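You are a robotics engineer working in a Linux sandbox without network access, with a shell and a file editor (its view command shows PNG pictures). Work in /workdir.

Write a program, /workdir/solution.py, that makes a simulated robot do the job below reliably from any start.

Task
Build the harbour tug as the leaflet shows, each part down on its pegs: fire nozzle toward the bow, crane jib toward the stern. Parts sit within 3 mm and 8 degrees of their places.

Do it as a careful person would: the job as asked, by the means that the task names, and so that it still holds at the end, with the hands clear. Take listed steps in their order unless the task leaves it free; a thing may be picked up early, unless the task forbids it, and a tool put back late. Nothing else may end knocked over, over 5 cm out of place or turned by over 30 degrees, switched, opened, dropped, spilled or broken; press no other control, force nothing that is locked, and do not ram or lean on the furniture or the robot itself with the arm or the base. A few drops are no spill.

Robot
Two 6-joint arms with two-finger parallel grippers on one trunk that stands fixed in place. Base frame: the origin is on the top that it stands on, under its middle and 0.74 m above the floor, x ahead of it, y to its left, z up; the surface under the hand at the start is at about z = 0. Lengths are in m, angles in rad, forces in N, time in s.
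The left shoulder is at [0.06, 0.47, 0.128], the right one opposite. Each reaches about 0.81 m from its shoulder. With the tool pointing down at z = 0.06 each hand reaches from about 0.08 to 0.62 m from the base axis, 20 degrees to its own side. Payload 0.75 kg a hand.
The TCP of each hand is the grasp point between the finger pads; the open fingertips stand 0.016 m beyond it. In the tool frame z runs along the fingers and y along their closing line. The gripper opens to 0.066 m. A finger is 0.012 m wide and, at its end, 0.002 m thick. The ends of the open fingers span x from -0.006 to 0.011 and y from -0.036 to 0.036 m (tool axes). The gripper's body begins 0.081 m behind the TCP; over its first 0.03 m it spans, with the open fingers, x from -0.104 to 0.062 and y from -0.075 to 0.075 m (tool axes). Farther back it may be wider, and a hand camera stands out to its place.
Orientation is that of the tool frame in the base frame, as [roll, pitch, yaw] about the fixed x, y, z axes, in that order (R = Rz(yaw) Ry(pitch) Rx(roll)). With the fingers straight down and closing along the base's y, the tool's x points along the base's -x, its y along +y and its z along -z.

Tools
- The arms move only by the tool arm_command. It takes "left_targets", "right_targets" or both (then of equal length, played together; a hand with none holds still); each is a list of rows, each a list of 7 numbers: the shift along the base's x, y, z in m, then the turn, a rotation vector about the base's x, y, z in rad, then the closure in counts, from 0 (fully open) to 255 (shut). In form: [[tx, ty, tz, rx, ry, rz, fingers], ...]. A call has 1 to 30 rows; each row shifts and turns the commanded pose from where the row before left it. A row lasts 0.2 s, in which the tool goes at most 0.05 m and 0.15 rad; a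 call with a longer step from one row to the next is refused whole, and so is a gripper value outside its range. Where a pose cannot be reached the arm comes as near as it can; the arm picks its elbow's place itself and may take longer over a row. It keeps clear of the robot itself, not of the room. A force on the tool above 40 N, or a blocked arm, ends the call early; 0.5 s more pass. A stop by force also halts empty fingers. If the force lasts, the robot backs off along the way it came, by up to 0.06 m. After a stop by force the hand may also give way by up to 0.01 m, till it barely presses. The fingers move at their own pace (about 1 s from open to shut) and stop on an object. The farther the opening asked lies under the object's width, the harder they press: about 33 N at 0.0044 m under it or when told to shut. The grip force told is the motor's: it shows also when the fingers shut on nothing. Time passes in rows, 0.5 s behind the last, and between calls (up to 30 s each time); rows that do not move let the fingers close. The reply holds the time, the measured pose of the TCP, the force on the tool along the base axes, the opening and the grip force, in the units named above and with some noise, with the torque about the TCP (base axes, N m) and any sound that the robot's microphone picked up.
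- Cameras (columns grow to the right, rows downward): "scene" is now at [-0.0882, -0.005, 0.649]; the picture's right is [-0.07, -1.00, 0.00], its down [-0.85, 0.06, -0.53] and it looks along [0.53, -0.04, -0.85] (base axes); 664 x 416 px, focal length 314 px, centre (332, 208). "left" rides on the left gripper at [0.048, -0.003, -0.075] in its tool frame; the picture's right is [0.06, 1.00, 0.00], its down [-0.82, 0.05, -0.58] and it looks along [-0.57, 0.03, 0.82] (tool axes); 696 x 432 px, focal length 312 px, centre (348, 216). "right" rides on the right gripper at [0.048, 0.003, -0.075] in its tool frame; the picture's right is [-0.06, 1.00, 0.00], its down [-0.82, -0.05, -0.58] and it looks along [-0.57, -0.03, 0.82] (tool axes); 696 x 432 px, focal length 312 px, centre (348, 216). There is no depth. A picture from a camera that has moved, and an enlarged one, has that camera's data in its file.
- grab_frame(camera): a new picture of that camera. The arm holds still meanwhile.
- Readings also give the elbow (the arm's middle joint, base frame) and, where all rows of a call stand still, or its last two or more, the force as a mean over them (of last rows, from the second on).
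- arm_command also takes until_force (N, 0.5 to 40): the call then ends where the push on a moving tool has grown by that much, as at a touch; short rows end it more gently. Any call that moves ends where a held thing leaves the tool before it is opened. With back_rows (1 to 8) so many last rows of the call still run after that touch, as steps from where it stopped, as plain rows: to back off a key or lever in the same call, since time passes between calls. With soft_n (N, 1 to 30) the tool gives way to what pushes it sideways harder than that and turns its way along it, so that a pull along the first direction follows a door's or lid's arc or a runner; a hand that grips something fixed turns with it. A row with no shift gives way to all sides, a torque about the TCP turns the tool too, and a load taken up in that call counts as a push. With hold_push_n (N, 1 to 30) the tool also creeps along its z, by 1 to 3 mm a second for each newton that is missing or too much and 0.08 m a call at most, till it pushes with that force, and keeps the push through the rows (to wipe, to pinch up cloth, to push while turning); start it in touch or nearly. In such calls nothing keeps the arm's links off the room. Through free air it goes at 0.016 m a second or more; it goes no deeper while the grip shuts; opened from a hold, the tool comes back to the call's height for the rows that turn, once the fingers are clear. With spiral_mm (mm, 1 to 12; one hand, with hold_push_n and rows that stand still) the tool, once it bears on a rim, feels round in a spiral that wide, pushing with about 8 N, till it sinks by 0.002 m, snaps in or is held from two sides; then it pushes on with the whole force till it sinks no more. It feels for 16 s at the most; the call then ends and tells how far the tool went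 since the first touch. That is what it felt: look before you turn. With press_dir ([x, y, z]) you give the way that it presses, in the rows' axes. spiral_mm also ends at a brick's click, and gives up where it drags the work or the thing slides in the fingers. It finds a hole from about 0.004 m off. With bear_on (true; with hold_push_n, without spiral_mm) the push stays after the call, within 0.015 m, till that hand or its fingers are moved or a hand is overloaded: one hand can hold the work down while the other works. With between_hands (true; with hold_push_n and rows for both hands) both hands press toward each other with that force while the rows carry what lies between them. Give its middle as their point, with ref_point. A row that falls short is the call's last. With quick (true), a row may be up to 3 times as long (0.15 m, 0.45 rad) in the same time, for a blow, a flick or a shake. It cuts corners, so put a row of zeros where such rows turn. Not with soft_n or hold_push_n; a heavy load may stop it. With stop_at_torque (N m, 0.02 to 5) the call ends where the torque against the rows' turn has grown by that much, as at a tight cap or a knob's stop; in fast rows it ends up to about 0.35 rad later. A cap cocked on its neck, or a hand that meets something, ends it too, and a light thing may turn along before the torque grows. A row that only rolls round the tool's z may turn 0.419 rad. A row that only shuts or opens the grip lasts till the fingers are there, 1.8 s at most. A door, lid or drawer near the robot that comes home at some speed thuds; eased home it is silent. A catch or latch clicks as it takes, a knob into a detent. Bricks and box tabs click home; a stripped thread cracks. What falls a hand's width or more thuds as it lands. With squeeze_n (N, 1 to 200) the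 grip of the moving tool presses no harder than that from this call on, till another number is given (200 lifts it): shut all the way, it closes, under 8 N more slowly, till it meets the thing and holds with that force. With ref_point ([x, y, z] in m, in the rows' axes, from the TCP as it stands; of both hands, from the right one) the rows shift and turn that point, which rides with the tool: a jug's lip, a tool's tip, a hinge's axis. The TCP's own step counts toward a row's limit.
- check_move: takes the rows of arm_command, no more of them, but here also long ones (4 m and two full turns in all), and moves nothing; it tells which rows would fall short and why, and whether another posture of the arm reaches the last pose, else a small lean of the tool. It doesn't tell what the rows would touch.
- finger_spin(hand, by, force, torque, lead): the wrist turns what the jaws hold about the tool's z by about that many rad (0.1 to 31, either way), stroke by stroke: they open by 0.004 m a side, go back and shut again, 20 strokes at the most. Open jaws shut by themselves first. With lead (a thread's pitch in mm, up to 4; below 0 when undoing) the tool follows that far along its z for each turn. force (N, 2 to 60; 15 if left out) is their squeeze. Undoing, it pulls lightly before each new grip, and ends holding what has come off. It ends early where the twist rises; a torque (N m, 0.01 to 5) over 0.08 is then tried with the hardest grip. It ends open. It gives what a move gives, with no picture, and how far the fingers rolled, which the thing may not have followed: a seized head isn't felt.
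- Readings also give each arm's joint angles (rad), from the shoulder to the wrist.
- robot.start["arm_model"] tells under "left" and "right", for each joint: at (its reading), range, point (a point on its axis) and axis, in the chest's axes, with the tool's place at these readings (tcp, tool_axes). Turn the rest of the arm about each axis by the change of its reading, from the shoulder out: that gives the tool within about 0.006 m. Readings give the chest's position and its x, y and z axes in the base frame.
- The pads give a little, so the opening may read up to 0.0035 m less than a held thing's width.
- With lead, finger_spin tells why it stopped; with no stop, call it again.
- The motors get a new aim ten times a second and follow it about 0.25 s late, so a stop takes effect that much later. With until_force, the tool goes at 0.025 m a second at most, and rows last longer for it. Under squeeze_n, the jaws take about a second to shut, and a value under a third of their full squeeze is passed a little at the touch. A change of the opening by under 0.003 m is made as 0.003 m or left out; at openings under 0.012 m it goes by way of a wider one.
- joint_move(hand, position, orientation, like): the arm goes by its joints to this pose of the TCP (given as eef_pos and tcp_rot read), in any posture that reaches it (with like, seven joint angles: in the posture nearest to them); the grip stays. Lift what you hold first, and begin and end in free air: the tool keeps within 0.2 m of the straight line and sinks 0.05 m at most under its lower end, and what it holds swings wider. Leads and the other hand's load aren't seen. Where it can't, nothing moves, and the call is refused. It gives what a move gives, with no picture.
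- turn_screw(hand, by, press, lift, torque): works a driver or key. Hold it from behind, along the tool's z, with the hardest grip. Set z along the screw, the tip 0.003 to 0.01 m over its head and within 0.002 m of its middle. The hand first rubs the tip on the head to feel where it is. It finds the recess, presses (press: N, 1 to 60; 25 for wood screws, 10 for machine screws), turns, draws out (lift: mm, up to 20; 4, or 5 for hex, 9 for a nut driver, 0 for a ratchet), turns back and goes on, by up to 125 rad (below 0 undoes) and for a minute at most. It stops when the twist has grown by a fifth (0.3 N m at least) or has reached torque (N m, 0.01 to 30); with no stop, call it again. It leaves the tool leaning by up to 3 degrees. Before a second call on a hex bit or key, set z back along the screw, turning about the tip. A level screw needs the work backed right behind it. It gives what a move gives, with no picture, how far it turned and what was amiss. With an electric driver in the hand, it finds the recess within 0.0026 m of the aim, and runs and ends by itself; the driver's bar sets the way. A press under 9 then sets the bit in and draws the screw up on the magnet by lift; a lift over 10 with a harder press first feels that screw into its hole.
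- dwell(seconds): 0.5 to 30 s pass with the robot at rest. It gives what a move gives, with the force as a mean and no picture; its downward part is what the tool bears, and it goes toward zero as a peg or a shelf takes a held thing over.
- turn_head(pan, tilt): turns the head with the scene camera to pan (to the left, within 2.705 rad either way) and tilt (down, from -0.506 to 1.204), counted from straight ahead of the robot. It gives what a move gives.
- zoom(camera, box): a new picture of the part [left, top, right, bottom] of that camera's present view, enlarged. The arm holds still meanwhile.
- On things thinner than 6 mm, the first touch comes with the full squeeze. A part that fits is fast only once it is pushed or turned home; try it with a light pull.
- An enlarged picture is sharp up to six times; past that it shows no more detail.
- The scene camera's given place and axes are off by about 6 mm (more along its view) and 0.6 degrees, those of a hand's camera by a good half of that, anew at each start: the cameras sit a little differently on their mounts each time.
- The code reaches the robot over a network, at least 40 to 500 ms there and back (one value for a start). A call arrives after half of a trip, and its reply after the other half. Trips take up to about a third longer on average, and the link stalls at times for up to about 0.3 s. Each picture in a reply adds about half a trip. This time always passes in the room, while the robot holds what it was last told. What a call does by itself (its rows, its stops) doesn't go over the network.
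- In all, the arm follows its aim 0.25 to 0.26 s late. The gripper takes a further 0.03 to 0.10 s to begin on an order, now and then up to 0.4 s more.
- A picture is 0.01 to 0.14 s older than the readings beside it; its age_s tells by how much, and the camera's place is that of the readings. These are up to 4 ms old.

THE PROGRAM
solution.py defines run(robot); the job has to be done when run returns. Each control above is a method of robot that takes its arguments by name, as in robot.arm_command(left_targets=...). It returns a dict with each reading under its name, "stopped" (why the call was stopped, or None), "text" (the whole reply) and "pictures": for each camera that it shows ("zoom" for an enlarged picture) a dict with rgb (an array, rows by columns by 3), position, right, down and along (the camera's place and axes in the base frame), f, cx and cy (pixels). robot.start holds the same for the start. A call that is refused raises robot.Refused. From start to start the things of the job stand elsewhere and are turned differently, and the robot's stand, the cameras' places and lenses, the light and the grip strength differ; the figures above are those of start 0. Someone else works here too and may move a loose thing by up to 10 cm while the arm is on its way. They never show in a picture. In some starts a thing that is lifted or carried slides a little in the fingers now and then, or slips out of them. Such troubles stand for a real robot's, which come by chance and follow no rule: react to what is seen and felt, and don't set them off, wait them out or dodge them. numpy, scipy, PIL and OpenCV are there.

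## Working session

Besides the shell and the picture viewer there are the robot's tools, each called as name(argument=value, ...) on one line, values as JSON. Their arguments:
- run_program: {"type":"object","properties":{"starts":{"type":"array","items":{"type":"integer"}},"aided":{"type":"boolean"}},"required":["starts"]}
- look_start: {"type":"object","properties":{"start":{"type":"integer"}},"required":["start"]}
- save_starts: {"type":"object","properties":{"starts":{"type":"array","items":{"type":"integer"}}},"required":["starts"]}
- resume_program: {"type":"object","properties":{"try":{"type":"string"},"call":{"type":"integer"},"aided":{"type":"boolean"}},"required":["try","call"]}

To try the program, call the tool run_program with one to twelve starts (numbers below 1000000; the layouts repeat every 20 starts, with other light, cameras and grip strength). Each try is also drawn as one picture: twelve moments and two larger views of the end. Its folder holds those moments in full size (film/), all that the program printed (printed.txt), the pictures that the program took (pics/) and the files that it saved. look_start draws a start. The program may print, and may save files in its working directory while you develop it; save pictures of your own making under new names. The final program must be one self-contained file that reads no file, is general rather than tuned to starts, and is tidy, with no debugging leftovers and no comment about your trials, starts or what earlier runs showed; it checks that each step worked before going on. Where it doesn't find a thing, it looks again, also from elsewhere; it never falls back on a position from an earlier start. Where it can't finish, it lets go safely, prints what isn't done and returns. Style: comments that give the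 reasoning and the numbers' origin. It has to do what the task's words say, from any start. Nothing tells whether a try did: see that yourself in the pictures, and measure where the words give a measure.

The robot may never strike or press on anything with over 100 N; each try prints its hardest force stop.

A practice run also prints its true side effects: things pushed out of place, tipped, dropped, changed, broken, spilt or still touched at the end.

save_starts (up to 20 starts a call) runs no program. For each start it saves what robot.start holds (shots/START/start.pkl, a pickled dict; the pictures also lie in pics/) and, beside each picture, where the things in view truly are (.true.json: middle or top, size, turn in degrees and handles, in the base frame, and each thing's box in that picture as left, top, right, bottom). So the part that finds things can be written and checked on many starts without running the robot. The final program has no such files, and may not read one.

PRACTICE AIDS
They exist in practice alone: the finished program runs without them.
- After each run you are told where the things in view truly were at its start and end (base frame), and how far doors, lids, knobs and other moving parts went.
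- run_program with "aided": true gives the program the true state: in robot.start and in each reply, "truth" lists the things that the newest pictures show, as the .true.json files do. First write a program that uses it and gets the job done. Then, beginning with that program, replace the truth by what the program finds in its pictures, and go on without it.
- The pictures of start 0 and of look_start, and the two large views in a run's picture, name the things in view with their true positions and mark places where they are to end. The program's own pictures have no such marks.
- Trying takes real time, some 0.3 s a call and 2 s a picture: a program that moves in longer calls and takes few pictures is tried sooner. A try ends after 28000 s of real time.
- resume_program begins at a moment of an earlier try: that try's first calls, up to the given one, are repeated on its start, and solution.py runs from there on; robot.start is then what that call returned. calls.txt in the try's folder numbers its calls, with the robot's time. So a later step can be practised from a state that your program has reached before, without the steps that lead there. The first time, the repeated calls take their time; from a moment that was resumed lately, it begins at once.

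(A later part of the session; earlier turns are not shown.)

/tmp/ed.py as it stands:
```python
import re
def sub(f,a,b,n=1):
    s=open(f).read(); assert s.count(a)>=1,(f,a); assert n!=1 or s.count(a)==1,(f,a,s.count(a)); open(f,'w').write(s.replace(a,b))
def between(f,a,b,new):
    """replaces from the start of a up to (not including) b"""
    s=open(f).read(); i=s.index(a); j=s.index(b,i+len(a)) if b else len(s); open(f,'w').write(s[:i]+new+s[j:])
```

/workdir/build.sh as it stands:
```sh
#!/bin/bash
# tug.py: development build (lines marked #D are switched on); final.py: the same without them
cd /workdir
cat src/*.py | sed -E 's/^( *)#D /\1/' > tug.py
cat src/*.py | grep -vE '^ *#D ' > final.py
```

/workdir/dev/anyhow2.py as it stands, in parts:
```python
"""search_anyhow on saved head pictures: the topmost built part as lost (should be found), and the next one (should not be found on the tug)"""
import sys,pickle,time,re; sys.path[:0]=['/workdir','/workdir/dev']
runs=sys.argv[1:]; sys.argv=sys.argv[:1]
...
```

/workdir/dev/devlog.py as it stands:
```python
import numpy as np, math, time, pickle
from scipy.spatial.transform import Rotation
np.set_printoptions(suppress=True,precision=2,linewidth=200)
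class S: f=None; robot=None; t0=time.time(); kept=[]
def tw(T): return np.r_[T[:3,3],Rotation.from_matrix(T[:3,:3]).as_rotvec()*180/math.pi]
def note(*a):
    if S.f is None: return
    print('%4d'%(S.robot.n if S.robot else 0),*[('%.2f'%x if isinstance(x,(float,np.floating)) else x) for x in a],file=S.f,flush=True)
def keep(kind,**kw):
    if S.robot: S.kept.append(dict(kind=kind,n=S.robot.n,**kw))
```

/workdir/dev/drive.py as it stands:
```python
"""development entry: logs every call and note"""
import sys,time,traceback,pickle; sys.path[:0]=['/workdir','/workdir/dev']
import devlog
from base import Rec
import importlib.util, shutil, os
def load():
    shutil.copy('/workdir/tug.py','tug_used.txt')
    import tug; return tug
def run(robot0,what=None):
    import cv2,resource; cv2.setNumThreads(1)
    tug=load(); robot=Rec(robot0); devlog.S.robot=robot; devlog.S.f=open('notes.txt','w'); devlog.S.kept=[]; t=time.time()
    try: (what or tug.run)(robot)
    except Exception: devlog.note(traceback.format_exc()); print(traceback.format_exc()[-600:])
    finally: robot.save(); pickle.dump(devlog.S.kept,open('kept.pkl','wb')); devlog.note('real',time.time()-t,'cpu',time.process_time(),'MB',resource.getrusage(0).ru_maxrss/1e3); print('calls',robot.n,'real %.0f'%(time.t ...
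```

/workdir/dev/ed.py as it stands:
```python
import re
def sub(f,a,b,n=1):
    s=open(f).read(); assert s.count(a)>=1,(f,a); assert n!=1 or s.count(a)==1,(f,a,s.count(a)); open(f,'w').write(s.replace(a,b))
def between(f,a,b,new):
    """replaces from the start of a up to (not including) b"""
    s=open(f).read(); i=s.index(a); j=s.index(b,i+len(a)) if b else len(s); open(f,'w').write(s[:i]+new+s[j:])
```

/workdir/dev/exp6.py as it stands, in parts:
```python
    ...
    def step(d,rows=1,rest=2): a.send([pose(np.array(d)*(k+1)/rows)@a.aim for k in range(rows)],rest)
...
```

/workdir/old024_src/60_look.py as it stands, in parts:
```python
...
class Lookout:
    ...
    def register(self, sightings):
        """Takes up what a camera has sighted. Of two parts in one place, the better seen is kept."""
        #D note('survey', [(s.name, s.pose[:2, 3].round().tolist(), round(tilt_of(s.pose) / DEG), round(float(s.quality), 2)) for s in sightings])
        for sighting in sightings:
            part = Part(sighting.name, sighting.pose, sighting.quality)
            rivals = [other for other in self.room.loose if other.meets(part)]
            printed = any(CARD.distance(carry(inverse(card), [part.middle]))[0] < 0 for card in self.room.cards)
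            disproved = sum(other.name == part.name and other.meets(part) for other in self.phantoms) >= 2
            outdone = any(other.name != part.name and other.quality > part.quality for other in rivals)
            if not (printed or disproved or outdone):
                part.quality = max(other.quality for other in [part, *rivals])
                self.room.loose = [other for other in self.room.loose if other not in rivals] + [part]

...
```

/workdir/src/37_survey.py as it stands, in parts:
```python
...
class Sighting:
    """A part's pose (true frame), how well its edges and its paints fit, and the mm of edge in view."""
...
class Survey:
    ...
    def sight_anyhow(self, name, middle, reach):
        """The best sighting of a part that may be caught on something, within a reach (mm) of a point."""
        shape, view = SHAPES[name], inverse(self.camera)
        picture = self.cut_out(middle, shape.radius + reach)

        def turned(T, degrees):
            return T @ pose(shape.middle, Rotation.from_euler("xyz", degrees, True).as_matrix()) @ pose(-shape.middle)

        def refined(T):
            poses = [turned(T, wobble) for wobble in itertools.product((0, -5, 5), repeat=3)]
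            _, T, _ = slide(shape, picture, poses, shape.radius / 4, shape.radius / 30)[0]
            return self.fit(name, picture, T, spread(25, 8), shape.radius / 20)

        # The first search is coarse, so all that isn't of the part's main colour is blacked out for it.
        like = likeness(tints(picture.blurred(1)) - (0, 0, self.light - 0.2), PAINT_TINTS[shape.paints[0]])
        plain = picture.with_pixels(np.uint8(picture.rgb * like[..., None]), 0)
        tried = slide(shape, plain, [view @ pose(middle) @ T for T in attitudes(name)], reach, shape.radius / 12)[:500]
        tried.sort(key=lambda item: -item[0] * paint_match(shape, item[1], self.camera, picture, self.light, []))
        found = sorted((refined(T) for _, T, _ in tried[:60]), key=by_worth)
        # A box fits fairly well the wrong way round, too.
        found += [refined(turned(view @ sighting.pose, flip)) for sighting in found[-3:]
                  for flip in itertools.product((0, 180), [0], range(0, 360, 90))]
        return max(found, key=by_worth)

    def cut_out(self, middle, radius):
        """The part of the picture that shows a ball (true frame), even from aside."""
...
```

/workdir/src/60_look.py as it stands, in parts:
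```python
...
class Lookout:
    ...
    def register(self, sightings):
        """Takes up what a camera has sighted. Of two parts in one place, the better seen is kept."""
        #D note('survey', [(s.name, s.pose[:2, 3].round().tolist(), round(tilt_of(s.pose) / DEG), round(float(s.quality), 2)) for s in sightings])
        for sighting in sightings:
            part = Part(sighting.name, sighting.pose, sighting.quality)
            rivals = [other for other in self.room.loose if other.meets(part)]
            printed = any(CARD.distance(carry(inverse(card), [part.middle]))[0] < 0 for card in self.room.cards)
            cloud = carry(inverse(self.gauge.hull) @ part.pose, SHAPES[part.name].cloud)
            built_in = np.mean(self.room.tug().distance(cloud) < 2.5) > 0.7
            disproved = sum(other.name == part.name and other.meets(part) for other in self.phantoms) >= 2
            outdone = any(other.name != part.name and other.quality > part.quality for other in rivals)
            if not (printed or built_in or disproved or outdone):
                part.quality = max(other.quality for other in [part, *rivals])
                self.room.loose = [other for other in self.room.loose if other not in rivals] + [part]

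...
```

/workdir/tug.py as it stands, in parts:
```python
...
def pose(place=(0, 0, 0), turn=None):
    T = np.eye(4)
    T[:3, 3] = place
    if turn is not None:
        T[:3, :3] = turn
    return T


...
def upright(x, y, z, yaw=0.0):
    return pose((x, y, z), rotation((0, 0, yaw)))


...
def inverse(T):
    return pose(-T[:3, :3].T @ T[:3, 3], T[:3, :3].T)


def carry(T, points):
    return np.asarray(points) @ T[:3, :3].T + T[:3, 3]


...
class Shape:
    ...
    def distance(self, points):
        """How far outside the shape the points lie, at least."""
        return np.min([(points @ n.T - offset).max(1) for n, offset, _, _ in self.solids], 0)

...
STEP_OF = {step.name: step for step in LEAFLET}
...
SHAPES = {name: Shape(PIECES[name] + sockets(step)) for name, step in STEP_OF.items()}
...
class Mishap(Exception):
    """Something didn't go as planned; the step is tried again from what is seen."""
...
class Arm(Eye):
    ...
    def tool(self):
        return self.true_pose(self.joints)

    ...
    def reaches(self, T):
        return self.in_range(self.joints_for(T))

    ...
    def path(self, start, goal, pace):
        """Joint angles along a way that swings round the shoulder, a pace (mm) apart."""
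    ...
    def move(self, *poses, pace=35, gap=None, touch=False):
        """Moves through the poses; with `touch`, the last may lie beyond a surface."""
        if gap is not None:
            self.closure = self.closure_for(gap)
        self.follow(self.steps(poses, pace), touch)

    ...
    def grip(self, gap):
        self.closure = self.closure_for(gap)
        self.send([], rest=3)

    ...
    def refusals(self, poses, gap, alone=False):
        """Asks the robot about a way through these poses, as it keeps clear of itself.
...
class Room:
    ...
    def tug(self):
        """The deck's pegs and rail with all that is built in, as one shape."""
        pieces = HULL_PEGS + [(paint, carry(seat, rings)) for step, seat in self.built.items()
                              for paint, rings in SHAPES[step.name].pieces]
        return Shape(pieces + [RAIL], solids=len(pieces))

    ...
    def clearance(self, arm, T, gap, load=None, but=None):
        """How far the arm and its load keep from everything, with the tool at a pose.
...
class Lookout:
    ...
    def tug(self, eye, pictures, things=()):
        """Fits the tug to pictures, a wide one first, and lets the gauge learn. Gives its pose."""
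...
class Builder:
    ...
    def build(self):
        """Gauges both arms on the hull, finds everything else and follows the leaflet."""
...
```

View /tmp/a.png

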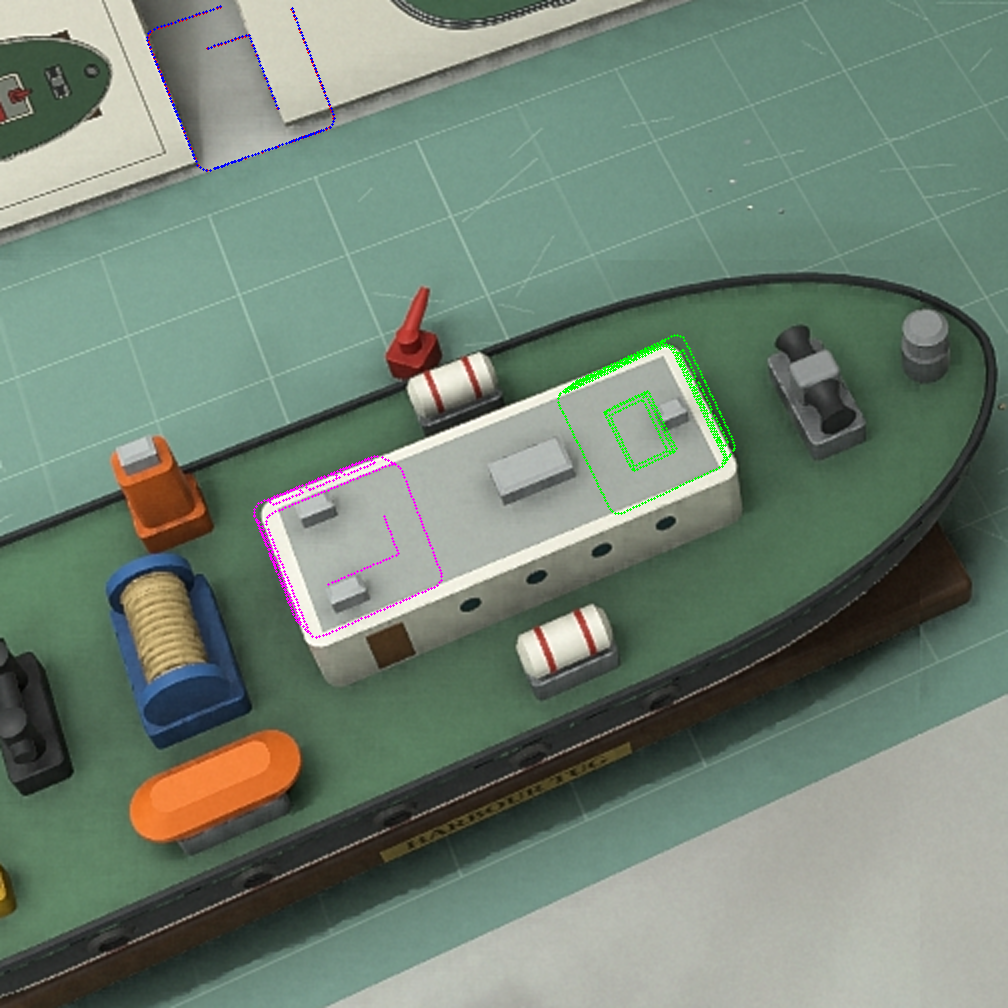

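```bash
cd /workdir && pkill -f anyhow2; cat > /tmp/e.py <<'EOF'
import sys; sys.path[:0]=['/workdir/dev']
from ed import *
f='src/60_look.py'
between(f,'''            cloud = carry(inverse(self.gauge.hull) @ part.pose''','''            disproved =''','')
sub(f,'if not (printed or built_in or disproved or outdone):','if not (printed or disproved or outdone):')
f='src/37_survey.py'
sub(f,'''        found = sorted((refined(T) for _, T, _ in tried[:60]), key=by_worth)
''','''        found = sorted(filter(self.rests, (refined(T) for _, T, _ in tried[:60])), key=by_worth)
''')
sub(f,'''        return max(found, key=by_worth)

    def cut_out''','''        return max([Sighting(name, pose(middle)), *filter(self.rests, found)], key=by_worth)

    def rests(self, sighting):
        """Whether a sighted part touches the table or a known thing, without being one with that."""
        cloud = carry(sighting.pose, SHAPES[sighting.name].cloud[::5])
        gaps = np.min([cloud[:, 2], *(shape.distance(carry(inverse(self.camera @ T), cloud))
                                      for shape, T in self.covers)], 0)
        # Its size in the picture tells its distance to about 3 mm.
        return gaps.min() < 7 and np.mean(gaps < 2.5) < 0.7

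    def cut_out''')
EOF
./py /tmp/e.py && ./build.sh
(timeout 570 ./py dev/anyhow2.py 025_start148 022_start48 023_start77 > /tmp/o1 2>&1 &) ; timeout 570 ./py dev/anyhow2.py 025_start142 022_start43 022_start45 022_start56 > /tmp/o2 2>&1; sleep 5; cat /tmp/o1 /tmp/o2 | sed -E 's/\[\(.*\]\),//' | cut -c1-220
```

```text
025_start148 783 absent roof ["w [263.35 21.83 86. ]   (0.7671371434521028),  (0.7692946928898489),  (415.90044458481526))]", ' 0 anyhow [263.35 21.83 20. ] []'] at [530. -53.   8.] tilt 0; known [array([499., -44.])] 7s
025_start148 783 LOST wheelhouse ["83.94 31.31 86. ]   (0.7533922651863887),  (0.7485105604711723),  (516.2662606105922))]", ' 0 anyhow [283.94 31.31 20. ] []'] err [ 0.3 -0.5  0.2] [-0.3 -0.2  0.2] 13s
025_start148 811 absent roof [" 0 anyhow [236.89 41.57 86. ]   (0.502350073340958),  (0.040344769989524694),  (233.03628085466633))]"]  15s
025_start148 811 LOST wheelhouse ["10.48 64.99 86. ]   (0.7475126462272419),  (0.8109324287467541),  (515.6257317512739))]", ' 0 anyhow [310.48 64.99 20. ] []'] err [ 0.4 -0.4  0.4] [-0.3 -0.1  0.1] 14s
025_start148 826 absent roof [" 0 anyhow [230.17 -23.51 86. ]  0, 0, 0)]"]  18s
025_start148 826 LOST wheelhouse ["33.39 28.76 86. ]   (0.7094293249395492),  (0.7781597970713136),  (646.9341479115362))]", ' 0 anyhow [233.39 28.76 20. ] []'] err [-0.1 -0.3  1.1] [ 0.1 -0.   0. ] 15s
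022_start48 818 absent roof [" 0 anyhow [165.35 17.82 86. ]  0, 0, 0)]"]  15s
022_start48 818 LOST wheelhouse [".52 -2.72 86. ]  0, 0, 0)]"]  25s
023_start77 1128 absent roof [" 0 anyhow [ 262.08 -106.3 86. ]  0, 0, 0)]"]  18s
023_start77 1128 LOST wheelhouse [".32 -51.95 86. ]   (0.6904456024632911),  (0.7788535118476184),  (651.4178499267647))]", ' 0 anyhow [300.32 -51.95 20. ] []'] err [0.5 0.1 1.5] [-0.3 -0.3  0.4] 15s
025_start142 574 absent wheelhouse ["69 -72.55 86. ]   (0.6901378457513073),  (0.7502971575826594),  (628.3588109913039))]"] at [105.   4.  18.] tilt 2; known [array([105.,   3.])] 26s
025_start142 574 LOST deckhouse [" 0 anyhow [274.28 -63.07 86. ]   (0.7134646229376918),  (0.8234080214584037), 1277.0)]", ' 0 anyhow [274.28 -63.07 20. ] []'] err [ 0.3 -0.   0.7] [ 0.4 -0.6 -0.5] 16s
025_start142 617 absent wheelhouse ["2.81 86. ]  0, 0, 0)]"]  25s
025_start142 617 LOST deckhouse [" 0 anyhow [300.82 -29.39 86. ]   (0.7412956735872165),  (0.8263374156849546), 1252.0)]", ' 0 anyhow [300.82 -29.39 20. ] []'] err [-0.  -0.3  1.2] [ 0.5  0.  -0.1] 16s
025_start142 749 absent wheelhouse ["1 -117.89 86. ]  0, 0, 0)]"]  24s
025_start142 749 LOST deckhouse [" 0 anyhow [223.73 -65.62 86. ]   (0.7131476431388283),  (0.8254358083928439), 1284.0)]", ' 0 anyhow [223.73 -65.62 20. ] []'] err [ 0.2 -0.3  1.2] [ 0.4 -0.2 -0.3] 17s
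025_start142 787 absent wheelhouse ["[155.66 -76.02 86. ]   (0.7194820301664239),  (0.7556242244856087),  (532.9200109528695))]", ' 0 anyhow [155.66 -76.02 20. ] []'] at [105.   4.  17.] tilt 0; known [array([105.,   3.]
025_start142 787 LOST deckhouse [" 0 anyhow [198.82 -96.56 86. ]   (0.7401887794099876),  (0.8302507993876035), 1249.0)]", ' 0 anyhow [198.82 -96.56 20. ] []'] err [-0.1 -0.3  1.1] [ 0.5  0.1 -0. ] 18s
025_start142 919 absent wheelhouse [" [226.89 -79.92 86. ]   (0.6822432848579822),  (0.7533398133060842),  (655.2610230826748))]", ' 0 anyhow [226.89 -79.92 20. ] []'] at [105.   4.  17.] tilt 2; known [array([105.,   3.
025_start142 919 LOST deckhouse [" 0 anyhow [265.12 -25.57 86. ]   (0.7135524168706665),  (0.8246374426918017), 1287.0)]", ' 0 anyhow [265.12 -25.57 20. ] []'] err [ 0.2 -0.2  1.1] [ 0.4 -0.3 -0.3] 17s
025_start142 957 absent wheelhouse ["3.52 -12.61 86. ]   (0.7132861132419279),  (0.7740436885456304),  (538.0442418274163))]"] at [105.   4.  16.] tilt 0; known [array([105.,   3.])] 29s
025_start142 957 LOST deckhouse [" 0 anyhow [222.05 -53.21 86. ]   (0.7416730733688682),  (0.8311372742377624), 1248.0)]", ' 0 anyhow [222.05 -53.21 20. ] []'] err [-0.1 -0.2  1.2] [ 0.5  0.  -0.1] 17s
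022_start43 842 absent roof [" 0 anyhow [333.21 -74.69 86. ]  0, 0, 0)]"]  14s
022_start43 842 LOST wheelhouse ["7.33 -115.32 86. ]   (0.6669823516886708),  (0.7745924080354913),  (653.3394365047197))]", ' 0 anyhow [ 267.33 -115.32 20. ] []'] err [-0.1 -0.4  1. ] [0.1 0.2 0.2] 15s
022_start45 1112 absent mast [" [242.66 -54.71 86. ]  0, 0, 0)]"]  17s
022_start45 1112 LOST roof ["[220.59 -71.89 86. ]   (0.6734271770011234),  (0.7421128439677347),  (431.08411160934025))]", ' 0 anyhow [220.59 -71.89 20. ] []'] err [-0.  -0.2  1.7] [-2.2 -0.3  0.2] 10s
022_start56 1291 absent mast ["6.31 -259.7 86. ]  0, 0, 0)]"]  18s
022_start56 1291 LOST roof ["01.27 -267.12 86. ]   (0.6968130332300757),  (0.8135532040640803),  (417.2207634565131))]", ' 0 anyhow [ 301.27 -267.12 20. ] []'] err [0.6 0.6 1.7] [-0.4  0.1  0.1] 10s
```

```bash
cd /workdir && (timeout 570 ./py dev/mock.py 0 1 2 3 4 5 6 7 8 9 > /tmp/o1 2>&1 &) ; timeout 570 ./py dev/mock.py 10 11 12 13 14 15 16 17 18 19 > /tmp/o2 2>&1; sleep 3; while pgrep -f dev/mock.py >/dev/null && [ $SECONDS -lt 570 ]; do sleep 3; done; cat /tmp/o1 /tmp/o2 | cut -c1-260; awk 'length>120' final.py
```

```text
0 cpu 29 moves 396 asks 355 anchor windlass:l4.4>r0.3
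1 cpu 24 moves 405 asks 64 mast:r9.5*>r0.1; radar:l4.4>r0.2
2 cpu 28 moves 432 asks 184 wheelhouse:l7.5*>r0.4; mast:l4.3>r0.1; radar:l4.3>r0.1
3 cpu 18 moves 391 asks 72 radar:l4.3>r0.2
4 cpu 47 moves 471 asks 516 bollard:l8.9*>r0.1; bollard:l4.6>r0.1; deck hatch:r3.7; lifeboat:r15.6*>r1.8; deckhouse:l5.0>r0.5; crane jib:l4.3>r0.1; radar:l4.3>r0.1
5 cpu 17 moves 368 asks 137 radar:l3.2
6 cpu 18 moves 372 asks 131 smoke stack:l3.1; radar:r3.4
7 cpu 27 moves 418 asks 157 deck hatch:r4.5>l0.3; smoke stack:r7.2*>l0.3
8 cpu 19 moves 392 asks 124 deck hatch:r4.9>l0.3; roof:r3.8
9 cpu 25 moves 445 asks 103 deckhouse:l5.0>r0.7; crane jib:l4.3>r0.1; smoke stack:l4.4>r0.2; radar:l4.3>r0.1
10 cpu 27 moves 416 asks 74 mast:l4.3>r0.1; radar:l4.3>r0.1
11 cpu 25 moves 431 asks 88 anchor windlass:l4.4>r0.2; life raft:l4.6>r0.1; smoke stack:r4.1; radar:l4.3>r0.1
12 cpu 19 moves 366 asks 223 anchor windlass:r3.1; smoke stack:l4.2
13 cpu 21 moves 406 asks 134 lifeboat:r10.3*>r1.8; crane jib:l4.3>r0.2; smoke stack:l4.2
14 cpu 25 moves 422 asks 243 deck hatch:r4.6>l0.3; fire nozzle:r9.8*>r0.1; radar:l4.3>r0.2
15 cpu 23 moves 391 asks 171 mast:l3.1; radar:l4.3>r0.1
16 cpu 23 moves 392 asks 108 deckhouse:l5.1>r0.5; fire nozzle:r7.9*>r0.1; smoke stack:r4.1
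17 cpu 38 moves 442 asks 131 life raft:l6.2>l0.6; crane jib:l12.0*>l0.4; mast:l4.4>r0.1; radar:l4.3>r0.1
18 cpu 31 moves 456 asks 83 deckhouse:l5.0>r0.5; crane jib:l4.3>r0.2; smoke stack:r9.7*>r0.2; mast:l4.5>r0.1; radar:l4.3>r0.1
19 cpu 22 moves 418 asks 66 anchor windlass:l4.4>r0.2; crane post:l4.3>r0.1; smoke stack:r4.4>r0.2
```

```bash
cd /workdir && cat > dev/droptest2.py <<'EOF'
"""development only: lets the three wide parts go over or beside the tug, to practise finding and retaking them"""
import sys,os,re; sys.path[:0]=['/workdir','/workdir/dev']
import drive, devlog
def what(robot):
    import tug, numpy as np
    b=tug.Builder(robot); rng=np.random.default_rng(int(abs(robot.start['left_eef_pos'][1])*1e5))
    names=list(rng.permutation(['deckhouse','wheelhouse','roof']))[:2]
    drops={tug.STEP_OF[n] for n in names}
    devlog.note('DROPS',[s.name for s in drops],os.getcwd())
    carry_over=b.carry_over
    def co(arm,step):
        out=carry_over(arm,step)
        if step in drops:
            drops.discard(step)
            if rng.random()>0.25:
                for _ in range(20):
                    T=tug.pose((*rng.normal(0,40,2),rng.uniform(0,25)))@arm.tool@tug.upright(0,0,0,rng.normal(0,0.3))
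                    if arm.reaches(T) and b.room.clearance(arm,T,65,arm.load)>15 and not arm.refusals([T],65):
                        arm.move(T,pace=15); break
            devlog.note('TEST DROP',step.name,devlog.tw(tug.inverse(b.gauge.hull)@arm.tool@arm.load.pose))
            arm.grip(min(65,arm.gap+18)); raise tug.Mishap('test drop of the '+step.name)
        return out
    b.carry_over=co
    b.build()
    print('left',[s.name for s in tug.LEAFLET if s not in b.room.built])
def run(robot): drive.run(robot,what)
EOF
cat > solution.py <<'EOF'
import sys; sys.path[:0]=['/workdir','/workdir/dev']
from droptest2 import run
EOF
```

```text
(no output)
```

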